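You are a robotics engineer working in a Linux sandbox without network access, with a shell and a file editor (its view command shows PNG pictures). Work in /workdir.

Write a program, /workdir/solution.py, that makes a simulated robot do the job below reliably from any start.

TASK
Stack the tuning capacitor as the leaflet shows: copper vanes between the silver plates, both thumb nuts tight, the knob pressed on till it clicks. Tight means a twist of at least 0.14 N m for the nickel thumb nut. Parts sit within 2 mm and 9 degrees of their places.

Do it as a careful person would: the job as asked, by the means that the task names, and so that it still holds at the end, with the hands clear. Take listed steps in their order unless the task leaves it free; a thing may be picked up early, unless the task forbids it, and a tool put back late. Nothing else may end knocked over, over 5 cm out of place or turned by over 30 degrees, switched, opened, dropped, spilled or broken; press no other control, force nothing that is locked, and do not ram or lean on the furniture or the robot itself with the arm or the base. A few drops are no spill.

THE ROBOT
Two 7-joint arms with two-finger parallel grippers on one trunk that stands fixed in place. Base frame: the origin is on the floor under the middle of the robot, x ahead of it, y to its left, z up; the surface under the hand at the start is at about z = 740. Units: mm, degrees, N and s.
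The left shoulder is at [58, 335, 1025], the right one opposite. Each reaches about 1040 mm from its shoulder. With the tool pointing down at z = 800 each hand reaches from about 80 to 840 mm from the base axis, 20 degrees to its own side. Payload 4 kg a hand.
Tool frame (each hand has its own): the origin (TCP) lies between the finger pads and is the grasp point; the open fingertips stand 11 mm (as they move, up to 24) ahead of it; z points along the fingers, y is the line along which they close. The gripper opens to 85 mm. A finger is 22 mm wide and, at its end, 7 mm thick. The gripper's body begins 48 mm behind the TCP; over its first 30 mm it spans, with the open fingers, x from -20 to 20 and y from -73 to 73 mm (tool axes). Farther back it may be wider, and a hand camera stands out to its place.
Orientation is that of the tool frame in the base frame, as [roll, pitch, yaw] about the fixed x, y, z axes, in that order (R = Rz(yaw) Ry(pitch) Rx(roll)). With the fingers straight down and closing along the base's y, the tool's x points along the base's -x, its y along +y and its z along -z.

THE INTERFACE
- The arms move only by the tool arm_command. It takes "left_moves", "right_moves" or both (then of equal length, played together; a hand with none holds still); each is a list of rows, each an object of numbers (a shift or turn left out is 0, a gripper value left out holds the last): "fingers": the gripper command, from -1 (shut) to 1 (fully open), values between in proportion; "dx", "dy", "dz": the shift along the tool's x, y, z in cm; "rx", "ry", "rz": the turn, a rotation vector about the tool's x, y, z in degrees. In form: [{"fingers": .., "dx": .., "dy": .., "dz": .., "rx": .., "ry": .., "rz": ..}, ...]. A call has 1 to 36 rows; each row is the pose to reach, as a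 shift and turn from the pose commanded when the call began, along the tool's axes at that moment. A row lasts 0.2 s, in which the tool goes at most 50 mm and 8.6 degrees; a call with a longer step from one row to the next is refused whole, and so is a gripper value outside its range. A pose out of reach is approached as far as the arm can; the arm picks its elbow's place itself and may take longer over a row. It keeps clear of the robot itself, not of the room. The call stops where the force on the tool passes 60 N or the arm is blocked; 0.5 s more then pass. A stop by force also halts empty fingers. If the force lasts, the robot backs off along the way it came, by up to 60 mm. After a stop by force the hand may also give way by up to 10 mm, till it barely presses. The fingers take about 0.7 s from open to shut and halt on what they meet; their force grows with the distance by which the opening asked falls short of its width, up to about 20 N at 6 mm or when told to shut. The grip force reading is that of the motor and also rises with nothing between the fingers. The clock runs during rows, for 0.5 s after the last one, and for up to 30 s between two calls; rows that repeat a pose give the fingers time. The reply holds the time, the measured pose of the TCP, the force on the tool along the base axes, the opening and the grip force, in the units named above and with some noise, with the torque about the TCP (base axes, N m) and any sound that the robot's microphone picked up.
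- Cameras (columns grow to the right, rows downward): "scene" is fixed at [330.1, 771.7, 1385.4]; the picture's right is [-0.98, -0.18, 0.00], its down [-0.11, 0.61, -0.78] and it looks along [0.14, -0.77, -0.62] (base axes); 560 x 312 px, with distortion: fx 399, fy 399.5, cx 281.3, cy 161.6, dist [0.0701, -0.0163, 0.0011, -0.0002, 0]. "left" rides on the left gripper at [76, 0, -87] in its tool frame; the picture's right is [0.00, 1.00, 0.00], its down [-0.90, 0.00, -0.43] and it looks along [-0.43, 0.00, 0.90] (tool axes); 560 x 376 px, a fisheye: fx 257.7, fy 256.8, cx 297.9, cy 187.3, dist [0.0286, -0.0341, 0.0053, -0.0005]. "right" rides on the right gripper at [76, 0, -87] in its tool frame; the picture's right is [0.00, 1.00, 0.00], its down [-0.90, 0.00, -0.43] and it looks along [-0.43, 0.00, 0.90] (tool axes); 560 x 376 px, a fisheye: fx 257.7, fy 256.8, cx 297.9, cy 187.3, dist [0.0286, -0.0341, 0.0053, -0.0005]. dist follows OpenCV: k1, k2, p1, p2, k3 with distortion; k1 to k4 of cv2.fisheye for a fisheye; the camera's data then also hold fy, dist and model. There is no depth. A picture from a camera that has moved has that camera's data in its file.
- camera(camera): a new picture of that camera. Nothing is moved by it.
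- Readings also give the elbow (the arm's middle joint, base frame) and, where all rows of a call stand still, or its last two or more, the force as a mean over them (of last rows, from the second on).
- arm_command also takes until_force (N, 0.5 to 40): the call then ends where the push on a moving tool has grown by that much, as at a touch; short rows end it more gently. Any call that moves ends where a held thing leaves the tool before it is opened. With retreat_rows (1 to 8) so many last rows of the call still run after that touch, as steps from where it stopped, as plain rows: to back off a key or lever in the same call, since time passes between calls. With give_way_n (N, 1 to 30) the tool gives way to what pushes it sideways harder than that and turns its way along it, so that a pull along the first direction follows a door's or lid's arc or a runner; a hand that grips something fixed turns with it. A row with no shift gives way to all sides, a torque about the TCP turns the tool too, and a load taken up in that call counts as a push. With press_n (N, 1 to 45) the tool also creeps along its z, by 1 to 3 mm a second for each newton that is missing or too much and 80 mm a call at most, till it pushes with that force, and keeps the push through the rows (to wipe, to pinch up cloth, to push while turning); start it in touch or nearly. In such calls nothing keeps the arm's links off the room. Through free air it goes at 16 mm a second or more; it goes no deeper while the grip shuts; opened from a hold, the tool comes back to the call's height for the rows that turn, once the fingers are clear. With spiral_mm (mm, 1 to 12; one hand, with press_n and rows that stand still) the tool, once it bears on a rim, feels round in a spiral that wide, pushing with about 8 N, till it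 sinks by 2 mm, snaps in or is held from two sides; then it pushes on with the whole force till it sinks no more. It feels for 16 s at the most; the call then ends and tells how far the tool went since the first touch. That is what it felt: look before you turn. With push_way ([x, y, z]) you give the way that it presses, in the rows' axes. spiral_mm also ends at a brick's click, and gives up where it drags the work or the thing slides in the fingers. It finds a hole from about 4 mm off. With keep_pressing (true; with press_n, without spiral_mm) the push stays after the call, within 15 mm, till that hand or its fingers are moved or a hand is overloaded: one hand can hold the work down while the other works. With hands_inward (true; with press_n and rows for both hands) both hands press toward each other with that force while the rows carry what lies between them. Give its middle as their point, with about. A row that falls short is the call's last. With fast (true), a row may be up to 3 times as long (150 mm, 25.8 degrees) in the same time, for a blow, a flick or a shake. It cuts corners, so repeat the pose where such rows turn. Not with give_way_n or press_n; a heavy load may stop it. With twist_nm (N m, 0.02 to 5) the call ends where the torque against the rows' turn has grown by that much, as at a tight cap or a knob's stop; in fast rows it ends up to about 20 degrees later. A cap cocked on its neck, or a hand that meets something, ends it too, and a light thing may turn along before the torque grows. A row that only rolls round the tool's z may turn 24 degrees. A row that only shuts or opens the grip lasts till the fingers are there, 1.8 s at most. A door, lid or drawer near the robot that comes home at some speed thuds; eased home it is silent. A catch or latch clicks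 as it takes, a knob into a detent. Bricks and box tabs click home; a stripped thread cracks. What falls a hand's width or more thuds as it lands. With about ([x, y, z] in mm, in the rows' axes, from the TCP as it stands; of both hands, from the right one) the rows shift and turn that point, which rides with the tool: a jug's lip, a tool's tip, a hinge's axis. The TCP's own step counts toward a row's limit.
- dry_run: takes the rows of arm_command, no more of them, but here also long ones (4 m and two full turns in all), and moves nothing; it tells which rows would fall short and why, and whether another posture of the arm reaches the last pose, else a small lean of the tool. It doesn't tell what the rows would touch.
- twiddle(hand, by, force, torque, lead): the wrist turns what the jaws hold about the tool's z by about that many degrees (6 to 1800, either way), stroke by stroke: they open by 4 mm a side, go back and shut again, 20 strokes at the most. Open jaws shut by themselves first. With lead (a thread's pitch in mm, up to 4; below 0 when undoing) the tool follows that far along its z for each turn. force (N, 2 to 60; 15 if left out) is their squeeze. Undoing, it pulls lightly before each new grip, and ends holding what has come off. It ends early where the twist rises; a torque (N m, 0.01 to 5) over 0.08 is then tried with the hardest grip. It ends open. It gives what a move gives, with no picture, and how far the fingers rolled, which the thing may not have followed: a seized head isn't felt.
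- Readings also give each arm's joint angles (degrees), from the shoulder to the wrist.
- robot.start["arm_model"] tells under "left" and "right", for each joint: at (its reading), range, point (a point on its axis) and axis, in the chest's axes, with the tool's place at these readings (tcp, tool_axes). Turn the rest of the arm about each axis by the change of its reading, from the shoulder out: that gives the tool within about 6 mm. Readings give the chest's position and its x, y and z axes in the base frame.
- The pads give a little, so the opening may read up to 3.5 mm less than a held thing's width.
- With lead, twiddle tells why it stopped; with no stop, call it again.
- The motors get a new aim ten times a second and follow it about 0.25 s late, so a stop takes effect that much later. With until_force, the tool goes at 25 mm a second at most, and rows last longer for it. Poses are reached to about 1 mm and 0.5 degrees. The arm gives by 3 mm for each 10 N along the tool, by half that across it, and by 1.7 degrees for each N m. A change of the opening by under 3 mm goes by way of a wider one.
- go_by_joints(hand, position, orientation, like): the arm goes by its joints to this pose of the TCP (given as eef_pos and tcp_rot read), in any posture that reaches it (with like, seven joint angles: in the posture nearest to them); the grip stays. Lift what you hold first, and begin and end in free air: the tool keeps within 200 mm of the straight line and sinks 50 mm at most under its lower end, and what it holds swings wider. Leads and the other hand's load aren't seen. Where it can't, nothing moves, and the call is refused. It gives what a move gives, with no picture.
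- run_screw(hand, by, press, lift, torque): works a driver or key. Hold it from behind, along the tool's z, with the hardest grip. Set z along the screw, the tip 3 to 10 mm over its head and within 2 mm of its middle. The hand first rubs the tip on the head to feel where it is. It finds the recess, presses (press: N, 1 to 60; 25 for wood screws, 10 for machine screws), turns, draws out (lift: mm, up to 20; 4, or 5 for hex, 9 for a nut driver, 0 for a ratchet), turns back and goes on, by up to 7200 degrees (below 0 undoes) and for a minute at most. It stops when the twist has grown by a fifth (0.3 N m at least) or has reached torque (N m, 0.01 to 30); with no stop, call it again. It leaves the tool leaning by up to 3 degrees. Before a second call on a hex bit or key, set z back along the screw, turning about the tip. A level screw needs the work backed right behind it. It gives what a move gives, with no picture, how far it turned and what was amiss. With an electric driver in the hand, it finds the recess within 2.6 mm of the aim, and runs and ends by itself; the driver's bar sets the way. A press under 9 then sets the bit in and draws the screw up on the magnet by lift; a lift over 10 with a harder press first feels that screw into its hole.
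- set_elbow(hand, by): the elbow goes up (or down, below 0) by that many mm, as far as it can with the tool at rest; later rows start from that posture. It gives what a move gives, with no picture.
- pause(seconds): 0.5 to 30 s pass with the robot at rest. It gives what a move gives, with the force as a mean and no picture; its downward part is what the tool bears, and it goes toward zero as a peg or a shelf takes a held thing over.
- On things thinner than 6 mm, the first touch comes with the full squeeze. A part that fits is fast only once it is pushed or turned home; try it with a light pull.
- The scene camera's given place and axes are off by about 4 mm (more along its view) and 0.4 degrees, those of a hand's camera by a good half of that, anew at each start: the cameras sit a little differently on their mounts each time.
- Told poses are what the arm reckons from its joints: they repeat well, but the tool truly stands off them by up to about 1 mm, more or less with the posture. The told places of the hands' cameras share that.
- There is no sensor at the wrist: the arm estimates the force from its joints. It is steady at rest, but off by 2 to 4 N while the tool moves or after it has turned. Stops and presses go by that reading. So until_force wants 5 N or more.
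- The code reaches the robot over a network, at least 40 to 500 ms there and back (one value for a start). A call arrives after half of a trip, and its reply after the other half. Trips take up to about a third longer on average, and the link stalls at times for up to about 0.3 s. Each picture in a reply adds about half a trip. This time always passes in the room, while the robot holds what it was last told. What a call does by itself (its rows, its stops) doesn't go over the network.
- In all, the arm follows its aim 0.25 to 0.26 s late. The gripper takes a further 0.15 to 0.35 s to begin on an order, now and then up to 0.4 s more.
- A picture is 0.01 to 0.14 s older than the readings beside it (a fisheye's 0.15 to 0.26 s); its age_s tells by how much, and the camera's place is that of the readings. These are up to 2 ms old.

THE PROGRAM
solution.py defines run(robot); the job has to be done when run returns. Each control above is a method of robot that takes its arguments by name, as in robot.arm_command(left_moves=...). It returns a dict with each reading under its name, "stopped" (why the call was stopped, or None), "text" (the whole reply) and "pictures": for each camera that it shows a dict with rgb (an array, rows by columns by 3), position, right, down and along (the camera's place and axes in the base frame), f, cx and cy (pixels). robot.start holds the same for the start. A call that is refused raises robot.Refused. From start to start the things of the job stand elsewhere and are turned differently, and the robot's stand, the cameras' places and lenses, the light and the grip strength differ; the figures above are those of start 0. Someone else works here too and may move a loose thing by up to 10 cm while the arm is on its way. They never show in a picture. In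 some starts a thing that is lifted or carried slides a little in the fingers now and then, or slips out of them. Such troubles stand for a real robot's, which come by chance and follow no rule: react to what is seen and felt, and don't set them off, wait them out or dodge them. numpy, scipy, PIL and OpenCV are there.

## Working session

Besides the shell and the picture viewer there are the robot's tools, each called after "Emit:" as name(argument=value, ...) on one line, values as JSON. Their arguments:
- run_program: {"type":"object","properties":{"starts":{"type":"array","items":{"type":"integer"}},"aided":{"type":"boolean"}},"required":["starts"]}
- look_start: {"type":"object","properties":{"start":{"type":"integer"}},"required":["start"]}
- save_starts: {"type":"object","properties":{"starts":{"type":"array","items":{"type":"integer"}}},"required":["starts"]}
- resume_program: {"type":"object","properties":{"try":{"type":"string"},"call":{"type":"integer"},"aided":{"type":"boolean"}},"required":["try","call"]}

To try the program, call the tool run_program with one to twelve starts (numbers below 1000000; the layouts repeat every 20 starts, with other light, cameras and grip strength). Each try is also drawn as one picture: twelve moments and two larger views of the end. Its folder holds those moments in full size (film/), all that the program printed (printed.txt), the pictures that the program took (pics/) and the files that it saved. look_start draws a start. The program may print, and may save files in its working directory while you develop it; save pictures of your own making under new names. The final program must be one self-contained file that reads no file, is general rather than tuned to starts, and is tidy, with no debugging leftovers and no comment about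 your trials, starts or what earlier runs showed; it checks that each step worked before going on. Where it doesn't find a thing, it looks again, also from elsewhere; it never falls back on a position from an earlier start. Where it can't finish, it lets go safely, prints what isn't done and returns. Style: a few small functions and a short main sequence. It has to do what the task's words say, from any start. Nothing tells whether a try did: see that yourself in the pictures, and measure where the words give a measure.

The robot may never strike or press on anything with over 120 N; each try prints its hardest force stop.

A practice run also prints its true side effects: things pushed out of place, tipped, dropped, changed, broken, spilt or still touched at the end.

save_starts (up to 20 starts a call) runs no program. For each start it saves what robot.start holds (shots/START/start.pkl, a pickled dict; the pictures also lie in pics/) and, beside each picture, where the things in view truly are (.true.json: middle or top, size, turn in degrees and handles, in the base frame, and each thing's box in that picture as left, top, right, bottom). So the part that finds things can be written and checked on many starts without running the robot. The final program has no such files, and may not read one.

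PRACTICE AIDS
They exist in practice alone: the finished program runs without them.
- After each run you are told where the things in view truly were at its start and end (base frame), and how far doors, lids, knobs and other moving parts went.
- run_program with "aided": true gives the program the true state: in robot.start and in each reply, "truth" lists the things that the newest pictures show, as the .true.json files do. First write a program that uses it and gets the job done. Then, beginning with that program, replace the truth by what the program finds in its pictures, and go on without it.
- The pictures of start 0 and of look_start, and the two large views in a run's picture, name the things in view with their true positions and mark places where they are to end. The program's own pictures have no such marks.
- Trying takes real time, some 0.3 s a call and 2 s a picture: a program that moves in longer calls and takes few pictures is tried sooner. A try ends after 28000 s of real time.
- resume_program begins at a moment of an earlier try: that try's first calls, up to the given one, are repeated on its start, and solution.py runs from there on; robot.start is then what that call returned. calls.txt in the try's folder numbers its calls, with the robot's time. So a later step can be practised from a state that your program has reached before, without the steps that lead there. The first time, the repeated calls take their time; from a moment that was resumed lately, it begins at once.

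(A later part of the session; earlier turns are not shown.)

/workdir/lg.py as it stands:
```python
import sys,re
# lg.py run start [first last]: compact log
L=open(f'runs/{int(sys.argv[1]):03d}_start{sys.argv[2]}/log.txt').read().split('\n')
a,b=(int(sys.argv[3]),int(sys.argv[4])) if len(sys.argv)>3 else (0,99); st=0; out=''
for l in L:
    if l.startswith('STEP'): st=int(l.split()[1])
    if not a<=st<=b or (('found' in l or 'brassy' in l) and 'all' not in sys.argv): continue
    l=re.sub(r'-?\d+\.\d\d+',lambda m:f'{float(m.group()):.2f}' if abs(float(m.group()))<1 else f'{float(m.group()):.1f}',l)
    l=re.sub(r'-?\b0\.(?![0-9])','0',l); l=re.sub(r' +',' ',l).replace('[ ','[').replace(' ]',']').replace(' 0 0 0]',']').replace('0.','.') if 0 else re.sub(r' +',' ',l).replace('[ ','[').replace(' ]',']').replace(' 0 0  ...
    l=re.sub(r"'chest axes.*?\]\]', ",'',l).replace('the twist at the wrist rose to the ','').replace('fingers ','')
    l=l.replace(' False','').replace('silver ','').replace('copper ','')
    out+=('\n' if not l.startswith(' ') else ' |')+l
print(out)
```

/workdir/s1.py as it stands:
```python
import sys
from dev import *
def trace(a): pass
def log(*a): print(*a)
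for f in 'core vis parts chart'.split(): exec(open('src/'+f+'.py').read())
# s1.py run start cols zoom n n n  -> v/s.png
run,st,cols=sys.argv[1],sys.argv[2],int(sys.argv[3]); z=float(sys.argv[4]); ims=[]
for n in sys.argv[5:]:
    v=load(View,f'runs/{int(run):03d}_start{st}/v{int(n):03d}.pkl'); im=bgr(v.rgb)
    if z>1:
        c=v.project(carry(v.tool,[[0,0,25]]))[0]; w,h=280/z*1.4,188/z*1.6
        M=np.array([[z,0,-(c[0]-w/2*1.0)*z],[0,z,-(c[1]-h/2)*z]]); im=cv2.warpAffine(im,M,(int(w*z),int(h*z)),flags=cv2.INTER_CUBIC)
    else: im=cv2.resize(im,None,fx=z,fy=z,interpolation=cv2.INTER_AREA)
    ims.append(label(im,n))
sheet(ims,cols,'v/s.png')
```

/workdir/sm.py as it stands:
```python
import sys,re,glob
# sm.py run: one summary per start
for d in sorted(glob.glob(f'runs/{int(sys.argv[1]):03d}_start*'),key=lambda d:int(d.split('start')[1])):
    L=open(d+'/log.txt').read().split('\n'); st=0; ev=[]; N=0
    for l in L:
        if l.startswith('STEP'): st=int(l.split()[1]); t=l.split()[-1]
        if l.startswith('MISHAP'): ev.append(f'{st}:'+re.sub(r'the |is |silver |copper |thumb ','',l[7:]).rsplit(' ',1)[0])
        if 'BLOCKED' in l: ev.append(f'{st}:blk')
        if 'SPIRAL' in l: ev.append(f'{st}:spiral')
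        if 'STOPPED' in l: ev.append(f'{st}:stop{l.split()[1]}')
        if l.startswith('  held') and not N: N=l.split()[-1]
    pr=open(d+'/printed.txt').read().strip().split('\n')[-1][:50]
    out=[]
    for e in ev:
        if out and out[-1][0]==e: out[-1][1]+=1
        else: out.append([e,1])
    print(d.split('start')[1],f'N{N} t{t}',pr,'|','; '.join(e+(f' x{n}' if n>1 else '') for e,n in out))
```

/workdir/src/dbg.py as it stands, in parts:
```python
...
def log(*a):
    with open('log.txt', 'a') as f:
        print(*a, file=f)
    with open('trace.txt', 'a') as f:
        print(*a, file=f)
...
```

Emit:
run_program(starts=[42,44,45,47,48,52,55,57,59,49])

```text
start 42: the program ran to its end; ended at 1564 s after 902 calls; force stops 0; side effects: none; picture: runs/018_start42/film.png
truly, at the start (base frame, mm): capacitor frame middle [456.0, 85.0, 802.0], turned -90.0 degrees; fixed plate middle [325.0, 280.0, 761.0], turned -90.0 degrees; brass spacer middle [234.0, 320.0, 746.0], turned -29.0 degrees; brass spacer middle [577.0, -10.0, 756.0], turned -160.0 degrees; copper moving vane middle [326.0, -120.0, 757.0], turned -90.0 degrees; fixed plate middle [395.0, 280.0, 761.0], turned -90.0 degrees; brass spacer middle [239.0, -71.0, 745.0], turned -27.0 degrees; brass spacer middle [272.0, 205.0, 756.0], turned -109.0 degrees; copper moving vane middle [414.0, -120.0, 757.0], turned -90.0 degrees; fixed plate middle [465.0, 280.0, 761.0], turned -90.0 degrees; brass spacer middle [466.0, 183.0, 756.0], turned -34.0 degrees; brass spacer middle [525.0, -53.0, 756.0], turned 66.0 degrees; copper moving vane middle [502.0, -120.0, 757.0], turned -90.0 degrees; fixed plate middle [535.0, 280.0, 761.0], turned -90.0 degrees; brass spacer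 middle [257.0, 274.0, 746.0], turned -71.0 degrees; brass spacer middle [545.0, -23.0, 756.0], turned 87.0 degrees
truly, at the end (base frame, mm): capacitor frame middle [456.0, 85.0, 802.0], turned -90.0 degrees; fixed plate middle [473.0, 85.0, 818.0], turned -90.0 degrees; copper moving vane middle [460.0, 85.0, 817.0], turned -91.0 degrees; fixed plate middle [473.0, 85.0, 795.0], turned -90.0 degrees; copper moving vane middle [459.0, 86.0, 806.0], turned -88.0 degrees; fixed plate middle [473.0, 85.0, 784.0], turned -90.0 degrees; copper moving vane middle [460.0, 85.0, 794.0], turned -90.0 degrees; fixed plate middle [473.0, 85.0, 806.0], turned -90.0 degrees; top plate middle [456.0, 85.0, 833.0], turned -90.0 degrees; nickel thumb nut middle [471.0, 40.0, 841.0], turned -155.0 degrees; nickel thumb nut middle [471.0, 130.0, 841.0], turned -149.0 degrees; skirted knob middle [443.0, 85.0, 853.0], turned -90.0 degrees; blue t-shirt middle [473.0, 538.0, 788.0], its own corners (two of the hem, then the upper outer ends) [[464.0, 632.0, 748.0], [492.0, 528.0, 746.0], [343.0, 618.0, 756.0], [532.0, 607.0, 745.0]], the middle of its top edge [440.0, 427.0, 748.0], 12% lying open; folded blue t-shirt middle [434.0, -364.0, 769.0], turned -89.0 degrees; wash basket middle [450.0, 530.0, 765.0], turned 180.0 degrees; folded blue t-shirt middle [451.0, -359.0, 749.0], turned -91.0 degrees
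The capacitor is stacked.

start 44: the program ran to its end; ended at 1524 s after 910 calls; force stops 0; side effects: none; picture: runs/018_start44/film.png
truly, at the start (base frame, mm): capacitor frame middle [456.0, 85.0, 802.0], turned -90.0 degrees; fixed plate middle [325.0, 280.0, 761.0], turned -90.0 degrees; brass spacer middle [303.0, 34.0, 756.0], turned -34.0 degrees; brass spacer middle [622.0, 151.0, 745.0], turned -158.0 degrees; copper moving vane middle [326.0, -120.0, 757.0], turned -90.0 degrees; fixed plate middle [395.0, 280.0, 761.0], turned -90.0 degrees; brass spacer middle [251.0, -120.0, 745.0], turned -116.0 degrees; brass spacer middle [626.0, 353.0, 745.0], turned -31.0 degrees; copper moving vane middle [414.0, -120.0, 757.0], turned -90.0 degrees; fixed plate middle [465.0, 280.0, 761.0], turned -90.0 degrees; brass spacer middle [471.0, 204.0, 756.0], turned -106.0 degrees; brass spacer middle [275.0, 85.0, 756.0], turned 24.0 degrees; copper moving vane middle [502.0, -120.0, 757.0], turned -90.0 degrees; fixed plate middle [535.0, 280.0, 761.0], turned -90.0 degrees; brass spacer middle [613.0, -70.0, 745.0], turned -22.0 degrees; brass spacer middle [586.0, 279.0, 756.0], turned 71.0 degrees
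truly, at the end (base frame, mm): capacitor frame middle [456.0, 85.0, 802.0], turned -90.0 degrees; fixed plate middle [473.0, 85.0, 818.0], turned -90.0 degrees; copper moving vane middle [459.0, 85.0, 817.0], turned -90.0 degrees; fixed plate middle [473.0, 85.0, 795.0], turned -90.0 degrees; copper moving vane middle [459.0, 85.0, 806.0], turned -90.0 degrees; fixed plate middle [473.0, 85.0, 784.0], turned -90.0 degrees; copper moving vane middle [459.0, 85.0, 794.0], turned -90.0 degrees; fixed plate middle [473.0, 85.0, 806.0], turned -90.0 degrees; top plate middle [455.0, 85.0, 833.0], turned -90.0 degrees; nickel thumb nut middle [471.0, 40.0, 841.0], turned -159.0 degrees; nickel thumb nut middle [471.0, 130.0, 841.0], turned -175.0 degrees; skirted knob middle [443.0, 85.0, 853.0], turned -90.0 degrees; blue t-shirt middle [472.0, 538.0, 788.0], its own corners (two of the hem, then the upper outer ends) [[464.0, 633.0, 748.0], [491.0, 528.0, 746.0], [343.0, 619.0, 756.0], [532.0, 608.0, 745.0]], the middle of its top edge [440.0, 428.0, 748.0], 12% lying open; folded blue t-shirt middle [434.0, -364.0, 769.0], turned -89.0 degrees; wash basket middle [450.0, 530.0, 765.0], turned -180.0 degrees; folded blue t-shirt middle [451.0, -359.0, 749.0], turned -91.0 degrees
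Step 12: the copper vane is not where it was
The capacitor is stacked.

start 45: the program ran to its end; ended at 1495 s after 880 calls; force stops 0; side effects: none; picture: runs/018_start45/film.png
truly, at the start (base frame, mm): capacitor frame middle [456.0, 85.0, 802.0], turned -90.0 degrees; fixed plate middle [325.0, 280.0, 761.0], turned -90.0 degrees; brass spacer middle [330.0, 28.0, 756.0], turned 34.0 degrees; brass spacer middle [610.0, 166.0, 745.0], turned -71.0 degrees; copper moving vane middle [326.0, -120.0, 757.0], turned -90.0 degrees; fixed plate middle [395.0, 280.0, 761.0], turned -90.0 degrees; brass spacer middle [279.0, 91.0, 756.0], turned 87.0 degrees; brass spacer middle [385.0, 182.0, 756.0], turned -72.0 degrees; copper moving vane middle [414.0, -120.0, 757.0], turned -90.0 degrees; fixed plate middle [465.0, 280.0, 761.0], turned -90.0 degrees; brass spacer middle [275.0, 19.0, 756.0], turned 38.0 degrees; brass spacer middle [593.0, 2.0, 756.0], turned 33.0 degrees; copper moving vane middle [502.0, -120.0, 757.0], turned -90.0 degrees; fixed plate middle [535.0, 280.0, 761.0], turned -90.0 degrees; brass spacer middle [475.0, 178.0, 756.0], turned -156.0 degrees; brass spacer middle [242.0, 199.0, 745.0], turned 43.0 degrees
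truly, at the end (base frame, mm): capacitor frame middle [456.0, 85.0, 802.0], turned -90.0 degrees; fixed plate middle [473.0, 85.0, 818.0], turned -90.0 degrees; copper moving vane middle [459.0, 85.0, 817.0], turned -90.0 degrees; fixed plate middle [473.0, 85.0, 795.0], turned -90.0 degrees; copper moving vane middle [459.0, 85.0, 806.0], turned -90.0 degrees; fixed plate middle [473.0, 85.0, 784.0], turned -90.0 degrees; copper moving vane middle [459.0, 85.0, 794.0], turned -90.0 degrees; fixed plate middle [473.0, 85.0, 806.0], turned -90.0 degrees; top plate middle [455.0, 85.0, 833.0], turned -91.0 degrees; nickel thumb nut middle [471.0, 130.0, 841.0], turned -159.0 degrees; nickel thumb nut middle [471.0, 40.0, 841.0], turned -24.0 degrees; skirted knob middle [443.0, 85.0, 853.0], turned -90.0 degrees; blue t-shirt middle [472.0, 538.0, 788.0], its own corners (two of the hem, then the upper outer ends) [[464.0, 632.0, 748.0], [491.0, 528.0, 746.0], [343.0, 618.0, 756.0], [532.0, 608.0, 745.0]], the middle of its top edge [440.0, 427.0, 748.0], 12% lying open; folded blue t-shirt middle [434.0, -364.0, 769.0], turned -89.0 degrees; wash basket middle [450.0, 530.0, 765.0], turned -180.0 degrees; folded blue t-shirt middle [451.0, -359.0, 749.0], turned -91.0 degrees
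Step 17: the thumb nut is not where it was
The capacitor is stacked.

start 47: the program ran to its end; ended at 1509 s after 881 calls; force stops 0; side effects: none; picture: runs/018_start47/film.png
truly, at the start (base frame, mm): capacitor frame middle [456.0, 35.0, 802.0], turned -90.0 degrees; fixed plate middle [325.0, 230.0, 761.0], turned -90.0 degrees; brass spacer middle [250.0, -23.0, 745.0], turned -23.0 degrees; brass spacer middle [310.0, 68.0, 756.0], turned -137.0 degrees; copper moving vane middle [326.0, -170.0, 757.0], turned -90.0 degrees; fixed plate middle [395.0, 230.0, 761.0], turned -90.0 degrees; brass spacer middle [504.0, 325.0, 745.0], turned 94.0 degrees; brass spacer middle [525.0, 131.0, 756.0], turned 25.0 degrees; copper moving vane middle [414.0, -170.0, 757.0], turned -90.0 degrees; fixed plate middle [465.0, 230.0, 761.0], turned -90.0 degrees; brass spacer middle [243.0, 191.0, 745.0], turned -72.0 degrees; brass spacer middle [308.0, 131.0, 756.0], turned 131.0 degrees; copper moving vane middle [502.0, -170.0, 757.0], turned -90.0 degrees; fixed plate middle [535.0, 230.0, 761.0], turned -90.0 degrees; brass spacer middle [235.0, 64.0, 745.0], turned -11.0 degrees; brass spacer middle [615.0, 46.0, 745.0], turned -14.0 degrees
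truly, at the end (base frame, mm): capacitor frame middle [456.0, 35.0, 802.0], turned -90.0 degrees; fixed plate middle [473.0, 36.0, 818.0], turned -90.0 degrees; copper moving vane middle [459.0, 35.0, 817.0], turned -92.0 degrees; fixed plate middle [473.0, 35.0, 795.0], turned -90.0 degrees; copper moving vane middle [459.0, 35.0, 806.0], turned -89.0 degrees; fixed plate middle [473.0, 35.0, 784.0], turned -90.0 degrees; copper moving vane middle [459.0, 36.0, 794.0], turned -89.0 degrees; fixed plate middle [473.0, 35.0, 806.0], turned -89.0 degrees; top plate middle [455.0, 36.0, 833.0], turned -90.0 degrees; nickel thumb nut middle [471.0, -10.0, 841.0], turned -153.0 degrees; nickel thumb nut middle [471.0, 80.0, 841.0], turned -35.0 degrees; skirted knob middle [443.0, 35.0, 853.0], turned -90.0 degrees; blue t-shirt middle [472.0, 489.0, 788.0], its own corners (two of the hem, then the upper outer ends) [[464.0, 583.0, 748.0], [491.0, 478.0, 746.0], [343.0, 569.0, 756.0], [532.0, 558.0, 745.0]], the middle of its top edge [440.0, 378.0, 748.0], 12% lying open; folded blue t-shirt middle [434.0, -414.0, 769.0], turned -89.0 degrees; wash basket middle [450.0, 480.0, 765.0], turned -180.0 degrees; folded blue t-shirt middle [451.0, -409.0, 749.0], turned -91.0 degrees
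The capacitor is stacked.

start 48: the program ran to its end; ended at 1800 s after 981 calls; force stops 0; side effects: none; picture: runs/018_start48/film.png
truly, at the start (base frame, mm): capacitor frame middle [456.0, 85.0, 802.0], turned -90.0 degrees; fixed plate middle [325.0, 280.0, 761.0], turned -90.0 degrees; brass spacer middle [485.0, 355.0, 756.0], turned 88.0 degrees; brass spacer middle [612.0, 324.0, 745.0], turned 72.0 degrees; copper moving vane middle [326.0, -120.0, 757.0], turned -90.0 degrees; fixed plate middle [395.0, 280.0, 761.0], turned -90.0 degrees; brass spacer middle [252.0, 346.0, 745.0], turned 107.0 degrees; brass spacer middle [279.0, 183.0, 756.0], turned 104.0 degrees; copper moving vane middle [414.0, -120.0, 757.0], turned -90.0 degrees; fixed plate middle [465.0, 280.0, 761.0], turned -90.0 degrees; brass spacer middle [613.0, 225.0, 745.0], turned -23.0 degrees; brass spacer middle [580.0, 270.0, 756.0], turned -166.0 degrees; copper moving vane middle [502.0, -120.0, 757.0], turned -90.0 degrees; fixed plate middle [535.0, 280.0, 761.0], turned -90.0 degrees; brass spacer middle [553.0, -88.0, 756.0], turned -116.0 degrees; brass spacer middle [246.0, -130.0, 745.0], turned 103.0 degrees
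truly, at the end (base frame, mm): capacitor frame middle [456.0, 85.0, 802.0], turned -90.0 degrees; fixed plate middle [299.0, 213.0, 752.0], turned -8.0 degrees; copper moving vane middle [459.0, 85.0, 817.0], turned -90.0 degrees; fixed plate middle [473.0, 85.0, 795.0], turned -90.0 degrees; copper moving vane middle [459.0, 85.0, 806.0], turned -89.0 degrees; fixed plate middle [473.0, 85.0, 784.0], turned -90.0 degrees; copper moving vane middle [460.0, 85.0, 794.0], turned -90.0 degrees; fixed plate middle [473.0, 85.0, 806.0], turned -90.0 degrees; top plate middle [455.0, 85.0, 832.0], turned -90.0 degrees; nickel thumb nut middle [471.0, 40.0, 840.0], turned 84.0 degrees; nickel thumb nut middle [471.0, 130.0, 840.0], turned 101.0 degrees; skirted knob middle [443.0, 85.0, 853.0], turned -89.0 degrees; blue t-shirt middle [472.0, 538.0, 788.0], its own corners (two of the hem, then the upper outer ends) [[464.0, 632.0, 748.0], [491.0, 528.0, 746.0], [343.0, 618.0, 756.0], [532.0, 608.0, 745.0]], the middle of its top edge [440.0, 427.0, 748.0], 12% lying open; folded blue t-shirt middle [434.0, -364.0, 769.0], turned -89.0 degrees; wash basket middle [450.0, 530.0, 765.0], turned -180.0 degrees; folded blue t-shirt middle [451.0, -359.0, 749.0], turned -91.0 degrees
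Step 13: the silver plate slipped out of the fingers
Step 13: the silver plate is not where it was
Step 13: the fingers did not take the silver plate
Step 15: the spacer is not where it was
The capacitor is stacked.

start 52: the program ran to its end; ended at 1805 s after 1054 calls; force stops 0; side effects: none; picture: runs/018_start52/film.png
truly, at the start (base frame, mm): capacitor frame middle [456.0, 35.0, 802.0], turned -90.0 degrees; fixed plate middle [325.0, 230.0, 761.0], turned -90.0 degrees; brass spacer middle [360.0, 146.0, 756.0], turned 98.0 degrees; brass spacer middle [256.0, -122.0, 745.0], turned 96.0 degrees; copper moving vane middle [326.0, -170.0, 757.0], turned -90.0 degrees; fixed plate middle [395.0, 230.0, 761.0], turned -90.0 degrees; brass spacer middle [380.0, 42.0, 756.0], turned 19.0 degrees; brass spacer middle [234.0, 65.0, 745.0], turned -145.0 degrees; copper moving vane middle [414.0, -170.0, 757.0], turned -90.0 degrees; fixed plate middle [465.0, 230.0, 761.0], turned -90.0 degrees; brass spacer middle [254.0, -172.0, 745.0], turned -123.0 degrees; brass spacer middle [628.0, 120.0, 745.0], turned 46.0 degrees; copper moving vane middle [502.0, -170.0, 757.0], turned -90.0 degrees; fixed plate middle [535.0, 230.0, 761.0], turned -90.0 degrees; brass spacer middle [248.0, 263.0, 745.0], turned -120.0 degrees; brass spacer middle [259.0, -41.0, 745.0], turned -94.0 degrees
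truly, at the end (base frame, mm): capacitor frame middle [456.0, 35.0, 802.0], turned -90.0 degrees; fixed plate middle [473.0, 35.0, 795.0], turned -90.0 degrees; copper moving vane middle [459.0, 35.0, 817.0], turned -90.0 degrees; fixed plate middle [473.0, 35.0, 818.0], turned -90.0 degrees; copper moving vane middle [459.0, 35.0, 806.0], turned -90.0 degrees; fixed plate middle [473.0, 35.0, 784.0], turned -89.0 degrees; copper moving vane middle [459.0, 35.0, 794.0], turned -90.0 degrees; fixed plate middle [473.0, 35.0, 806.0], turned -90.0 degrees; top plate middle [456.0, 35.0, 833.0], turned -90.0 degrees; nickel thumb nut middle [471.0, -10.0, 841.0], turned -129.0 degrees; nickel thumb nut middle [471.0, 80.0, 841.0], turned -128.0 degrees; skirted knob middle [443.0, 35.0, 853.0], turned -90.0 degrees; blue t-shirt middle [473.0, 488.0, 788.0], its own corners (two of the hem, then the upper outer ends) [[464.0, 582.0, 748.0], [492.0, 478.0, 746.0], [343.0, 568.0, 756.0], [532.0, 557.0, 745.0]], the middle of its top edge [440.0, 377.0, 748.0], 12% lying open; folded blue t-shirt middle [434.0, -414.0, 769.0], turned -89.0 degrees; wash basket middle [450.0, 480.0, 765.0], turned 180.0 degrees; folded blue t-shirt middle [451.0, -409.0, 749.0], turned -91.0 degrees
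Step 5: the silver plate slipped out of the fingers
Step 5: the silver plate is not where it was
Step 5: the silver plate is not where it was
Step 5: the silver plate is not where it was
Step 5: the silver plate is not where it was
The capacitor is stacked.

start 55: the program ran to its end; ended at 1453 s after 847 calls; force stops 4, the hardest at 75 N; side effects: none; picture: runs/018_start55/film.png
truly, at the start (base frame, mm): capacitor frame middle [456.0, 35.0, 802.0], turned -90.0 degrees; fixed plate middle [325.0, 230.0, 761.0], turned -90.0 degrees; brass spacer middle [479.0, 328.0, 746.0], turned -154.0 degrees; brass spacer middle [238.0, 80.0, 745.0], turned -97.0 degrees; copper moving vane middle [326.0, -170.0, 757.0], turned -90.0 degrees; fixed plate middle [395.0, 230.0, 761.0], turned -90.0 degrees; brass spacer middle [370.0, 313.0, 756.0], turned 170.0 degrees; brass spacer middle [612.0, 254.0, 745.0], turned -177.0 degrees; copper moving vane middle [414.0, -170.0, 757.0], turned -90.0 degrees; fixed plate middle [465.0, 230.0, 761.0], turned -90.0 degrees; brass spacer middle [551.0, 131.0, 756.0], turned -74.0 degrees; brass spacer middle [272.0, 138.0, 756.0], turned 75.0 degrees; copper moving vane middle [502.0, -170.0, 757.0], turned -90.0 degrees; fixed plate middle [535.0, 230.0, 761.0], turned -90.0 degrees; brass spacer middle [236.0, -152.0, 745.0], turned 27.0 degrees; brass spacer middle [561.0, -151.0, 756.0], turned 18.0 degrees
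truly, at the end (base frame, mm): capacitor frame middle [456.0, 35.0, 802.0], turned -90.0 degrees; fixed plate middle [473.0, 35.0, 818.0], turned -90.0 degrees; brass spacer middle [479.0, 328.0, 746.0], turned -154.0 degrees; copper moving vane middle [459.0, 35.0, 817.0], turned -90.0 degrees; fixed plate middle [473.0, 35.0, 795.0], turned -90.0 degrees; brass spacer middle [471.0, 80.0, 823.0], turned 171.0 degrees; copper moving vane middle [459.0, 35.0, 806.0], turned -90.0 degrees; fixed plate middle [473.0, 36.0, 784.0], turned -90.0 degrees; copper moving vane middle [459.0, 35.0, 794.0], turned -90.0 degrees; fixed plate middle [473.0, 35.0, 806.0], turned -90.0 degrees; brass spacer middle [471.0, -10.0, 812.0], turned 23.0 degrees; top plate middle [554.0, 35.0, 764.0], turned -90.0 degrees; nickel thumb nut middle [290.0, -87.0, 757.0], turned 126.0 degrees; nickel thumb nut middle [363.0, -77.0, 757.0], turned -90.0 degrees; skirted knob middle [465.0, -83.0, 761.0], turned -90.0 degrees; blue t-shirt middle [444.0, 495.0, 786.0], its own corners (two of the hem, then the upper outer ends) [[445.0, 591.0, 747.0], [462.0, 484.0, 746.0], [320.0, 586.0, 756.0], [510.0, 560.0, 745.0]], the middle of its top edge [400.0, 388.0, 748.0], 12% lying open
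Step 15: the fingers met something by the spacer
Step 15: the spacer is not where it was
Step 15: the fingers met something by the spacer
Step 15: the spacer is not where it was
Step 15: the fingers met something by the spacer
Step 15: the spacer is not where it was
Step 15: the spacer is not where it was
Step 15: the fingers met something by the spacer
Not done: spacer, top plate, thumb nut, thumb nut, knob

start 57: the program ran to its end; ended at 1563 s after 909 calls; force stops 0; side effects: none; picture: runs/018_start57/film.png
truly, at the start (base frame, mm): capacitor frame middle [456.0, -15.0, 802.0], turned -90.0 degrees; fixed plate middle [325.0, 180.0, 761.0], turned -90.0 degrees; brass spacer middle [289.0, 104.0, 756.0], turned 30.0 degrees; brass spacer middle [407.0, -120.0, 756.0], turned -106.0 degrees; copper moving vane middle [326.0, -220.0, 757.0], turned -90.0 degrees; fixed plate middle [395.0, 180.0, 761.0], turned -90.0 degrees; brass spacer middle [350.0, -29.0, 756.0], turned 21.0 degrees; brass spacer middle [282.0, 171.0, 756.0], turned -146.0 degrees; copper moving vane middle [414.0, -220.0, 757.0], turned -90.0 degrees; fixed plate middle [465.0, 180.0, 761.0], turned -90.0 degrees; brass spacer middle [576.0, 120.0, 756.0], turned 42.0 degrees; brass spacer middle [338.0, 81.0, 756.0], turned -2.0 degrees; copper moving vane middle [502.0, -220.0, 757.0], turned -90.0 degrees; fixed plate middle [535.0, 180.0, 761.0], turned -90.0 degrees; brass spacer middle [625.0, -138.0, 745.0], turned -99.0 degrees; brass spacer middle [367.0, 31.0, 756.0], turned 93.0 degrees
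truly, at the end (base frame, mm): capacitor frame middle [456.0, -15.0, 802.0], turned -90.0 degrees; fixed plate middle [473.0, -15.0, 818.0], turned -90.0 degrees; copper moving vane middle [460.0, -15.0, 806.0], turned -90.0 degrees; copper moving vane middle [460.0, -15.0, 817.0], turned -90.0 degrees; copper moving vane middle [460.0, -15.0, 794.0], turned -90.0 degrees; top plate middle [456.0, -15.0, 833.0], turned -90.0 degrees; nickel thumb nut middle [471.0, -60.0, 841.0], turned 12.0 degrees; nickel thumb nut middle [471.0, 30.0, 841.0], turned -161.0 degrees; skirted knob middle [443.0, -15.0, 853.0], turned -90.0 degrees; blue t-shirt middle [472.0, 438.0, 788.0], its own corners (two of the hem, then the upper outer ends) [[464.0, 532.0, 748.0], [492.0, 428.0, 746.0], [343.0, 518.0, 756.0], [532.0, 508.0, 745.0]], the middle of its top edge [440.0, 327.0, 748.0], 12% lying open; folded blue t-shirt middle [434.0, -464.0, 769.0], turned -89.0 degrees; folded blue t-shirt middle [451.0, -459.0, 749.0], turned -91.0 degrees; wash basket middle [450.0, 430.0, 765.0], turned -180.0 degrees
Step 8: the copper vane is not where it was
The capacitor is stacked.

start 59: the program ran to its end; ended at 1682 s after 959 calls; force stops 0; side effects: none; picture: runs/018_start59/film.png
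truly, at the start (base frame, mm): capacitor frame middle [456.0, 85.0, 802.0], turned -90.0 degrees; fixed plate middle [325.0, 280.0, 761.0], turned -90.0 degrees; brass spacer middle [236.0, 207.0, 745.0], turned 72.0 degrees; brass spacer middle [610.0, 196.0, 745.0], turned 158.0 degrees; copper moving vane middle [309.0, -95.0, 757.0], turned 34.0 degrees; fixed plate middle [395.0, 280.0, 761.0], turned -90.0 degrees; brass spacer middle [586.0, 0.0, 756.0], turned 134.0 degrees; brass spacer middle [344.0, 177.0, 756.0], turned -120.0 degrees; copper moving vane middle [414.0, -120.0, 757.0], turned -90.0 degrees; fixed plate middle [465.0, 280.0, 761.0], turned -90.0 degrees; brass spacer middle [516.0, 200.0, 756.0], turned 50.0 degrees; brass spacer middle [240.0, -10.0, 745.0], turned -120.0 degrees; copper moving vane middle [502.0, -120.0, 757.0], turned -90.0 degrees; fixed plate middle [535.0, 280.0, 761.0], turned -90.0 degrees; brass spacer middle [306.0, 114.0, 756.0], turned 99.0 degrees; brass spacer middle [510.0, -41.0, 756.0], turned -18.0 degrees
truly, at the end (base frame, mm): capacitor frame middle [456.0, 85.0, 802.0], turned -90.0 degrees; fixed plate middle [473.0, 85.0, 818.0], turned -90.0 degrees; copper moving vane middle [460.0, 85.0, 817.0], turned -90.0 degrees; fixed plate middle [473.0, 85.0, 795.0], turned -90.0 degrees; copper moving vane middle [460.0, 85.0, 806.0], turned -90.0 degrees; fixed plate middle [474.0, 85.0, 784.0], turned -90.0 degrees; copper moving vane middle [460.0, 85.0, 794.0], turned -90.0 degrees; top plate middle [456.0, 85.0, 833.0], turned -90.0 degrees; nickel thumb nut middle [471.0, 40.0, 841.0], turned -170.0 degrees; nickel thumb nut middle [471.0, 130.0, 841.0], turned -169.0 degrees; skirted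 knob middle [443.0, 85.0, 853.0], turned -90.0 degrees; blue t-shirt middle [472.0, 538.0, 788.0], its own corners (two of the hem, then the upper outer ends) [[464.0, 632.0, 748.0], [491.0, 528.0, 746.0], [343.0, 618.0, 756.0], [532.0, 608.0, 745.0]], the middle of its top edge [440.0, 427.0, 748.0], 12% lying open; folded blue t-shirt middle [434.0, -364.0, 769.0], turned -89.0 degrees; wash basket middle [450.0, 530.0, 765.0], turned -180.0 degrees; folded blue t-shirt middle [451.0, -359.0, 749.0], turned -91.0 degrees
Step 14: the spacer is not where it was
Step 15: the spacer is not where it was
Step 15: the spacer is not where it was
The capacitor is stacked.

start 49: the program ran to its end; ended at 1726 s after 888 calls; force stops 0; side effects: none; picture: runs/018_start49/film.png
truly, at the start (base frame, mm): capacitor frame middle [561.0, 138.0, 802.0], turned -91.0 degrees; fixed plate middle [432.0, 334.0, 761.0], turned -91.0 degrees; brass spacer middle [447.0, 173.0, 756.0], turned 71.0 degrees; brass spacer middle [574.0, 230.0, 756.0], turned -5.0 degrees; copper moving vane middle [419.0, -62.0, 757.0], turned 25.0 degrees; fixed plate middle [502.0, 333.0, 761.0], turned -91.0 degrees; brass spacer middle [360.0, 28.0, 746.0], turned -97.0 degrees; brass spacer middle [746.0, 341.0, 746.0], turned 91.0 degrees; copper moving vane middle [518.0, -67.0, 757.0], turned -91.0 degrees; fixed plate middle [572.0, 333.0, 761.0], turned -91.0 degrees; brass spacer middle [344.0, 270.0, 745.0], turned -153.0 degrees; brass spacer middle [357.0, 160.0, 745.0], turned 116.0 degrees; copper moving vane middle [606.0, -68.0, 757.0], turned -91.0 degrees; fixed plate middle [642.0, 332.0, 761.0], turned -91.0 degrees; brass spacer middle [506.0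, 25.0, 756.0], turned -101.0 degrees; brass spacer middle [689.0, 288.0, 756.0], turned 53.0 degrees
truly, at the end (base frame, mm): capacitor frame middle [561.0, 138.0, 802.0], turned -91.0 degrees; fixed plate middle [578.0, 138.0, 818.0], turned -91.0 degrees; brass spacer middle [576.0, 183.0, 789.0], turned -37.0 degrees; copper moving vane middle [564.0, 138.0, 817.0], turned -91.0 degrees; fixed plate middle [578.0, 138.0, 795.0], turned -91.0 degrees; copper moving vane middle [564.0, 138.0, 806.0], turned -91.0 degrees; fixed plate middle [578.0, 138.0, 784.0], turned -90.0 degrees; brass spacer middle [576.0, 183.0, 824.0], turned -158.0 degrees; brass spacer middle [576.0, 183.0, 812.0], turned 127.0 degrees; copper moving vane middle [564.0, 138.0, 794.0], turned -90.0 degrees; fixed plate middle [578.0, 138.0, 806.0], turned -91.0 degrees; brass spacer middle [576.0, 183.0, 801.0], turned -98.0 degrees; top plate middle [560.0, 138.0, 833.0], turned -91.0 degrees; nickel thumb nut middle [576.0, 93.0, 841.0], turned 167.0 degrees; nickel thumb nut middle [576.0, 183.0, 841.0], turned -149.0 degrees; skirted knob middle [548.0, 138.0, 853.0], turned -91.0 degrees
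The capacitor is stacked.
```

```bash
cd /workdir; python sm.py 18; python lg.py 18 48 12 12 | cut -c1-900; python lg.py 18 52 4 4 | cut -c1-800
```

```text
42 N35.4 t1519.8 The capacitor is stacked. | 
44 N37.6 t1477.1 The capacitor is stacked. | 11:vane not where it was
45 N41.7 t1452.8 The capacitor is stacked. | 16:nut not where it was
47 N36.7 t1467.6 The capacitor is stacked. | 
48 N21.6 t1757.6 The capacitor is stacked. | 12:plate slipped out of fingers; 12:plate not where it was; 12:fingers did not take plate; 14:spacer not where it was
49 N19.9 t1679.0 The capacitor is stacked. | 
52 N20.8 t1763.8 The capacitor is stacked. | 4:plate slipped out of fingers; 4:plate not where it was x4
55 N37.7 t1374.1 Not done: spacer, top plate, thumb nut, thumb nut, | 5:blk; 14:fingers met something by spacer; 14:spacer not where it was; 14:fingers met something by spacer; 14:spacer not where it was; 14:fingers met something by spacer; 14:spacer not where it was x2; 14:fingers met something by spacer
57 N35.8 t1521.5 The capacitor is stacked. | 7:vane not where it was
59 N36.0 t1638.2 The capacitor is stacked. | 13:spacer not where it was; 14:spacer not where it was x2

STEP 12 plate 0 674.5 | inspect plate [-0.29 -0.29 0] 1.0 | plan [322. 280. 760.] l c1.6 w36 ov6.1 at[2. -8.] h90/l10>h90/l10 drop0.0 v106 | near [0.11 0.27 0.62 0 0 0.02] 0.97 | held [0.52 0.36 0 0 0 0.01] 1.0 width 36.1 21.1 | inspect plate [0.31 -0.16 0 0 0 -0.05] 1.0 | plan True [323. 296. 760.] l c1.3 w36 ov8.0 at[2. -23.] h90/l0>h90/l0 drop3.4 v109 | near [0.02 0.1 0.5 0 0 0.04] 0.98 | held [-0.12 0.34 -0.01 0 0 -0.1] 0.87 width 36.1 20.5
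MISHAP the plate slipped out of the 726.9
STEP 12 plate 1 726.9
frame [456.8 85.5 752.5 0 0 0.11] 0.82 | frame [-0.79 -0.16 0.5 0 0 0.03] 0.9 | on frame [0.88 -0.06 31.6 0 0 0.1] 0.49 | near [0.1 -0.24 0.07 0 0 0.11] 0.24
MISHAP the plate is not where it was 780.6
STEP 12 plate 2 780.6
frame [456.2 85.2 751.5 0 0 0.19] 0.78 | frame [-0.38 0.27 -0.05] 0.9 | on frame [0.83 0.01 31.4 0 0 -0.02] 0.47 | near [0.87 0.88 0.16 0 0 0.55] 0.42
MISHAP the did not take the plate 842.3
STEP 12 plate 3 842.3
frame [456.8 85.5 752.0 0 0 0.13] 0.8
calibrate left [455.7 85.5 751. 0 0 0.14] 0.85 [-0.2 0.07 1.4 -0.28 0.1 -0.31] | frame [0.18 0.04 0.01 0 0 -0.03] 0.91 | on frame [-0.52 0.2 -3.7 0 0 0.31] 0.48

STEP 4 plate 0 273.2 | inspect plate [0.27 -0.13 0 0 0 -0.16] 1.0 | plan [393. 229. 760.] l c1.2 w36 ov8.0 at[2. -8.] h90/l0>h90/l0 drop0.0 v44 | near [-0.32 0.04 0.41 0 0 0.02] 0.97 | held [-0.66 0.25 0 0 0 -0.02] 1.0 width 36.1 21.1 | inspect plate [0.05 0.17 0 0 0 -0.03] 1.0 | plan True [393. 247. 760.] l c1.3 w36 ov8.0 at[2. 26.] h90/l0>h90/l0 drop3.4 v47 | near [0.05 0.31 0.39 0 0 0.03] 0.92 | held [0.03 0.07 0.02 0 0 0.08] 0.93 width 36.1 20.7
MISHAP the plate slipped out of the 312.7
STEP 4 plate 1 312.7
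frame [455.6 34.6 750.7 0 0 -0.1] 0.83 | frame [0.1 -0.12 -0.05 0 0 0.04] 0.94 | on frame [0.31 0 53.3] 0.44 | near [-0.22 0.05 0.08 0 0 0.16] 0.24
MISHAP the plate is not where it was 368.0
STEP 4 plate 2 368.0
frame [456.3 34.7 751.0 0 0 0.13] 0.9 | frame [-0.69 -0.04 0.15 0 0 -0.19] 0.93 | on frame [0.48 -0.02 53.5 0 0 0.01] 0.42 | near [0.63 1.1 0.1 0 0 0.32] 0.32
MISHAP the plate is not where it was 425.8
STEP 4 plate 3 425.8
frame [456.1 34.6 751.7 0 0 -0.08] 0.8
calibrate left [455.6 34.5 751. 0 0 0.07] 0.91 [-0.08 0.14 2.9 -0.14 0.21 -0.16] | frame [-0.26 -0.01 -0.1 0 0 -0.02] 0.95 | on frame [0.36 0.12 53.0 0 0 0.01] 0.44 | near [1.2 -0.81 0.03 0 0 -0.46] 0.34
MISHAP the plate is not where it was 518.8
STEP 4 plate 4 518.8
frame [455.7 34.7 750.7 0 0 0.03] 0.83 | frame [0.18 -0.18 0.28 0 0 0.03] 0.92 | on frame [0.31 0 53.6 0 0 0.04] 0.43 | near [1.2 1.2 0.13 0 0 0.31] 0.29
MISHAP the plate is not where it was 576.0
STEP 4 plate 5 576.0
frame [456.0 34.7 750.9 0 0 0.17] 0.84 | frame [-0.07 -0.23 0.12 0 0 -0.08] 0.92 | on frame [0.27 0.02 53.2 0 0 0.02] 0.39 | inspect plate [-0.04 -0.08 0 0 0 0.01] 1.0 | plan [323. 229. 760.] l c1.3 w36 ov8.0 at[2. -8.] h90/l0>h90/l0 drop0.0 v104 | near [0.06 0.08 0.53 0 0 0.05] 0.99 | held [-0.38 0.32 -0.03 0 0 -0.31] 0.99 width 36.1 20.3 | inspect plate [0.26 -0.12 0 0 0 -0.26] 1.0 | plan True [323. 246. 760.] l c1.3 w36 ov8.0 at[2. 26.] h90/l0>h90/l0 drop3.4 v107 | near [-0.1 -0.03 0.47 0 0 -0.03] 0.97 | held [0.13 0.14 0] 0.92 width 36.1 20.9 | frame [-0.16 0.12 0.02 0 0 0.05] 0.64 | same [-0.39 -0.27 0.01 0 0 -0.03] 0.77 slid [-0.22 0.31 -0.16 -0.32 0.04 -0.22] 0.8 | down 4.0 3.4  | frame [-0.04 -0.09 0.13 0 0 -0.08] 0.95 | on frame [-0.16 -0.02 0.95 0 0 0.01] 0.86
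```

```bash
cd /workdir && for s in 48 52; do grep -B7 -A4 "slipped out" runs/018_start$s/trace.txt | cut -c1-190 | sed 's/  */ /g'; done; python - <<'EOF'
import glob,re,collections
import numpy as np
D=collections.defaultdict(list)
def nums(s): return np.array([float(x) for x in re.findall(r'-?\d+\.?\d*(?:e-?\d+)?',s)])
for f in sorted(glob.glob('runs/018_start*/log.txt')):
    prev=''
    for l in open(f):
        if l.startswith('STEP'): k=' '.join(l.split()[2:-2]); down=False
        if l.startswith('  down'): down=True
        if l.startswith('  on frame') and down:
            x=nums(l); D[k].append((x[-1],round(x[2],1)))
for k,v in D.items(): print(k,len(v),'low',[a for a,b in sorted(v)[:6]],'median',np.median([a for a,b in v]),'dz',min(b for a,b in v),max(b for a,b in v))
EOF
```

```text
 . 720.9 l [324.7 273.7 777.4] w 44.5 F [-0.3 0.6 -0.2] 
 . 722.1 l [324.5 273.7 777.4] w 36.1 F [-0.2 0.7 -0.3] 
 view 111
 held [-0.12 0.34 -0.01 -0. -0. -0.1 ] 0.87 width 36.1 20.5
 . 723.4 l [324.5 273.4 786.9] w 36.1 F [ 0.1 0.9 -0.7] 
 . 724.8 l [324.3 273.1 904.9] w 36.1 F [ 0.1 -0.1 0.3] 
 . 726.9 l [445.7 132.2 918.4] w 0.0 F [-1.4 -0.3 -0.5] stopped (left hand): the held thing left the tool; the commanded pose is now the measured one thud
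MISHAP the silver plate slipped out of the fingers 726.9
STEP 12 silver plate 1 726.9
 . 728.8 l [445.5 135.3 918.6] w 85.1 F [-0.7 0.5 0. ] 
 . 734.8 l [ 404.7 127.2 1060.4] w 85.1 F [ 0. 0.1 -1.9] 
 . 736.0 l [ 404.7 127.3 1060.2] w 85.1 F [-0.1 0.1 -1.8] 
 . 306.0 l [395.4 273.3 791.1] w 44.4 F [-0.7 -0.6 0.3] 
 . 308.0 l [395.3 272.8 777.2] w 44.4 F [ 0.6 0.9 -0.2] 
 . 309.7 l [395.3 272.7 777.5] w 36.1 F [-0.1 0.6 -0.5] 
 view 49
 held [ 0.03 0.07 0.02 -0. -0. 0.08] 0.93 width 36.1 20.7
 . 310.8 l [394.9 272.7 786.8] w 36.1 F [-0.9 0. -3.7] 
 . 312.7 l [395. 273.6 905.9] w 0.0 F [ 0. 0. -1.4] stopped in row 4 (left hand): the held thing left the tool; the commanded pose is now the measured one 
MISHAP the silver plate slipped out of the fingers 312.7
STEP 4 silver plate 1 312.7
 . 314.5 l [395. 273.5 905.9] w 85.1 F [ 0.1 0. -1.2] 
 . 321.3 l [ 404.1 127.1 1060.1] w 85.1 F [ 0.9 0.4 -1.2] 
 . 322.5 l [ 404.1 127.1 1060.1] w 85.1 F [-0.1 0.5 -0.9] 
silver plate 39 low [np.float64(0.61), np.float64(0.67), np.float64(0.68), np.float64(0.68), np.float64(0.7), np.float64(0.71)] median 0.84 dz -0.1 3.0
spacer 79 low [np.float64(0.46), np.float64(0.48), np.float64(0.5), np.float64(0.5), np.float64(0.5), np.float64(0.52)] median 0.72 dz -1.5 2.4
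copper vane 30 low [np.float64(0.58), np.float64(0.58), np.float64(0.58), np.float64(0.59), np.float64(0.61), np.float64(0.63)] median 0.745 dz -1.9 0.6
top plate 9 low [np.float64(0.75), np.float64(0.76), np.float64(0.78), np.float64(0.81), np.float64(0.81), np.float64(0.83)] median 0.81 dz -1.7 -0.1
thumb nut 90 low [np.float64(0.71), np.float64(0.73), np.float64(0.73), np.float64(0.74), np.float64(0.75), np.float64(0.75)] median 0.84 dz -1.7 6.5
knob 9 low [np.float64(0.73), np.float64(0.75), np.float64(0.76), np.float64(0.76), np.float64(0.76), np.float64(0.77)] median 0.76 dz -0.9 0.4
```

```bash
cd /workdir && python lg.py 18 52 12 12 | cut -c1-900; python lg.py 18 55 14 14 | cut -c1-420; grep -B3 -A1 "force on the tool pass\|blocked\|60 N" runs/018_start55/trace.txt | cut -c1-200 | sed 's/  */ /g' | head -12
```

```text
STEP 12 plate 0 991.7 | inspect plate [-0.07 -0.06 0 0 0 -0.03] 1.0 | plan True [394. 248. 760.] l c1.1 w36 ov8.0 at[2. -23.] h92/l0>h90/l0 drop3.4 v166 | near [0.15 0 0.42 0 0 -0.01] 0.96 | held [-0.65 0.17 -0.01 0 0 -0.28] 0.93 width 36.1 21.0 | frame [-0.05 -0.28 0.07 0 0 -0.15] 0.78 | same [0.04 -0.22 -0.04 0 0 0.08] 0.94 slid [-0.01 0.07 -0.68 0.18 0.02 0.04] 0.97 | down 4.1 3.4  | frame [-0.06 0.09 -0.35 0 0 0.17] 0.87 | on frame [0.09 -0.3 0.49 0 0 0.01] 0.89

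STEP 14 spacer 0 921.8 | inspect spacer True [-0.57 0.38 0 0 0 9.3] 0.99 | plan [481. 327. 740.] l c5.5 w14 ov3.0 at[4. -3.] h88/l0>h90/l0 drop0.0 v131 | near [0.43 0.02 0] 1.0
MISHAP the met something by the spacer 955.4
STEP 14 spacer 1 955.4
frame [458.2 34.7 752.4 0 0 -0.07] 0.77 | inspect spacer True [-0.71 0.25 0 0 0 2.4] 1.0 | plan [480. 327. 740.] l c5.1 w13 ov5.5 at[8. 0] h-63/l0>h-150/l-56 drop0.0 v140 | near [0 0 0] 0.0
MISHAP the spacer is not where it was 1015.8
STEP 14 spacer 2 1015.8
frame [457.6 34.5 751.7 0 0 0.2] 0.76 | inspect spacer True [-2.1 0.81 0 0 0 24.4] 0.64 | plan [481. 326. 740.] l c6.0 w14 ov3.0 at[8. -2.] h102/l0>h105/l0 drop0.0 v149 | near [1.9 -0.65 0] 1.0
MISHAP the met something by the spacer 1088.1
STEP 14 spacer 3 1088.1
frame [458.0 34.5 752.1 0 0 -0.16] 0.72
calibrate left [457.1 34.5 751. 0 0 -0.06] 0.79 [-0.07 2.2 1.1 0 0.31 0.13] | inspect spacer True [0.05 0.96 0 0 0 2.5] 0.99 | plan [480. 328. 740.] l c5.1 w13 ov5.5 at[8. 0] h-63/l0>h-150/l-56 drop0.0 v163 | near [0 0 0] 0.0
MISHAP the spacer is not where it was 1179.0
STEP 14 spacer 4 1179.0
frame [458.3 34.2 752.3 0 0 0.14] 0.7 | inspect spacer True [-0.91 0.38 0 0 0 10.1] 0.83 | plan [481. 326. 740.] l c6.4 w14 ov3.0 at[6. -6.] h71/l0>h75/l0 drop0.0 v172 | near [1.6 0.51 0] 1.0
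MISHAP the met something by the spacer 1251.7
STEP 14 spacer 5 1251.7
frame [457.5 34.3 750.9 0 0 0.01] 0.72 | inspect spacer True [0.24 -0.62 0 0 0 0.22] 0.97 | plan [480. 327. 740.] l c5.2 w13 ov5.5 at[8. 0] h-63/l0>h-150/l-56 drop0.0 v181 | near [0 0 0] 0.0
MISHAP the spacer is not where it was 1313.5
STEP 14 spacer 6 1313.5
frame [458.1 34.6 752.3 0 0 -0.02] 0.76 | inspect spacer True [-0.44 1.0 0 0 0 2.5] 0.96 | plan [480. 327. 740.] l c5.1 w13 ov5.5 at[8. 0] h-63/l0>h-150/l-56 drop0.0 v190 | near [0 0 0] 0.0
MISHAP the spacer is not where it was 1374.1
STEP 14 spacer 7 1374.1
frame [457.1 34.3 750.8 0 0 0.17] 0.7 | inspect spacer True [0.56 1.3 0 0 0 23.8] 1.0 | plan [480. 328. 740.] l c6.5 w14 ov2.5 at[8. -2.] h102/l10>h105/l10 drop0.0 v199 | near [-0.27 0.16 0] 1.0
MISHAP the met something by the spacer 1440.1

 plan False [481. 326. 740.] l c6.0 w14 ov3.0 at[ 8. -2.] h102/l0>h105/l0 drop0.0 v149
 . 1079.4 l [479. 333.7 905. ] w 85.1 F [ 0. 1.2 -1.3] 
 . 1081.4 l [479. 333.5 905. ] w 22.1 F [ 0.1 1.4 -1.4] 
 . 1083.1 l [479.5 333.6 814.2] w 21.4 F [-1.3 0.2 -0.3] stopped in row 5 (left hand): the force on the tool passed its limit at 60 N (the readings are from after the stop); the commanded pose i
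 view 150
 brassy 0.27 0.7 1.0
 near [ 1.88 -0.65 0. 0. 0. -0. ] 1.0
 . 1085.0 l [485.5 334.1 811.3] w 22.8 F [-1.5 0.2 0.5] stopped in row 2 (left hand): the force on the tool passed its limit at 62 N (the readings are from after the stop); the commanded pose i
 . 1086.6 l [486.2 334.2 811.6] w 22.8 F [-2.2 -0.1 2. ] stopped in row 4 (left hand): the force on the tool changed by as much as was asked; the commanded pose now lies on the row's line, as fa
--
 view 173
 brassy 0.22 0.91 1.0
```

View /workdir/runs/018_start55/film.png

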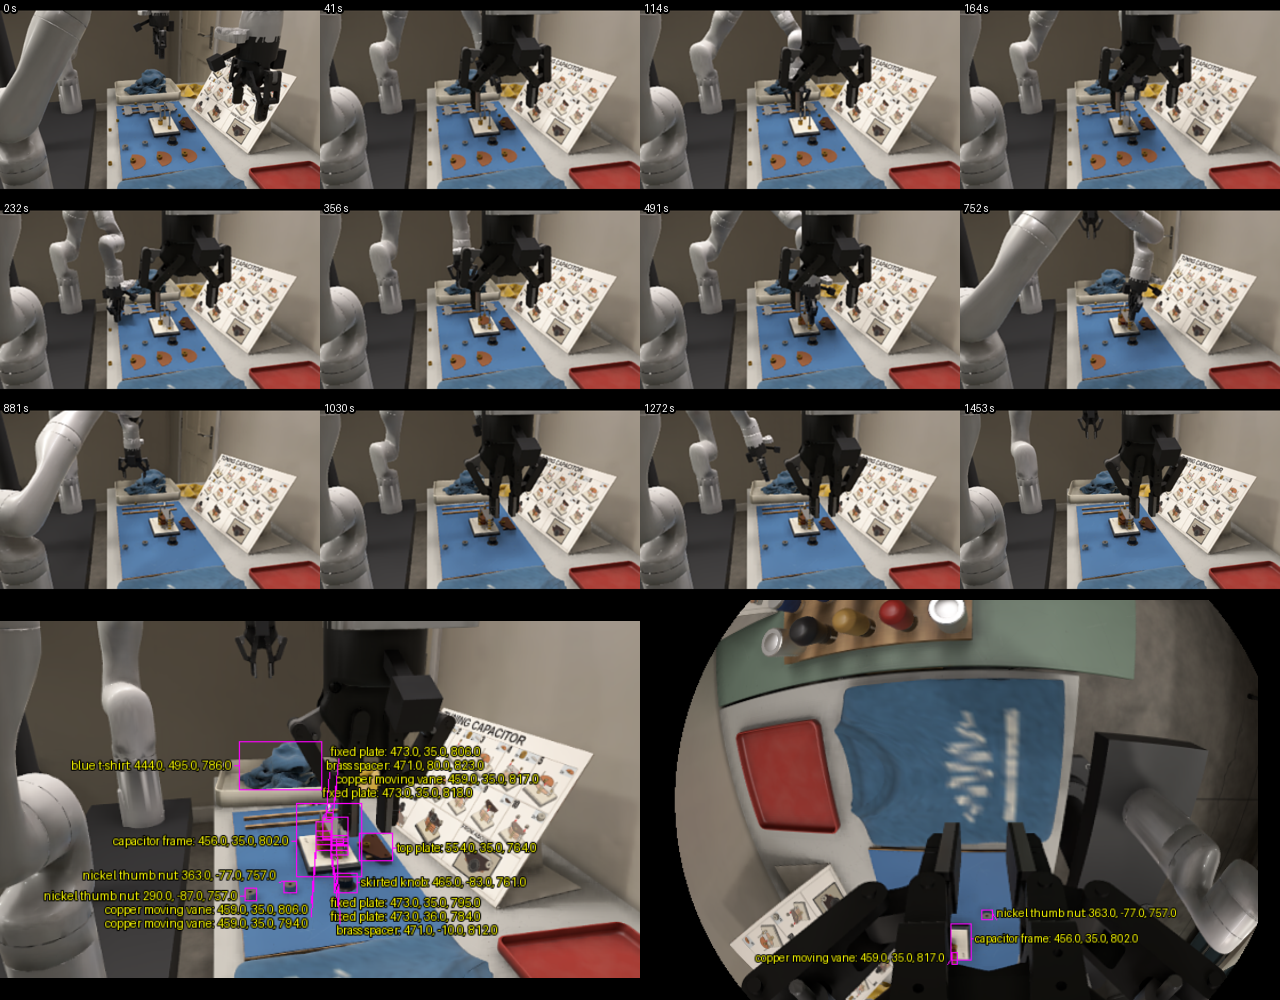

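```bash
cd /workdir && python lg.py 17 15 | cut -c1-520; python s1.py 18 55 2 1 131 132 140 141
```

```text
frame [457.2 37.7 751.9 0 0 -0.12] 0.85
calibrate left [455.3 35.2 751. 0 0 0.04] 0.81 [1.1 0.82 0.51 -0.13 0.31 -0.08]
STEP 0 spacer 0 81.7 | inspect spacer True [-0.54 0.53 0 0 0 9.5] 0.59 | plan [478. 327. 740.] l c5.5 w14 ov3.0 at[4. -3.] h88/l0>h120/l0 drop0.0 v13 | near [0.24 -0.22 0] 1.0 | held [0.47 0.28 0 0 0 -0.12] 0.48 width 15.1 39.0 | inspect spacer True [0.47 0.14 0 0 0 -3.4] 1.0 | plan [336. -3. 751.] l c2.2 w13 ov5.5 at[-8. 0] h147/l0>h60/l-56 drop0.0 v16 | near [-0.55 0.27 0] 1.0 | held [-0.29 0 0 0 0 -0.03] 0.62 width 12.0 38.9 | inspect spacer [0.28 1.2 0] 0.94 | plan True [543. -83. 751.] l c0.9 w13 ov9.0 at[0 0]
```

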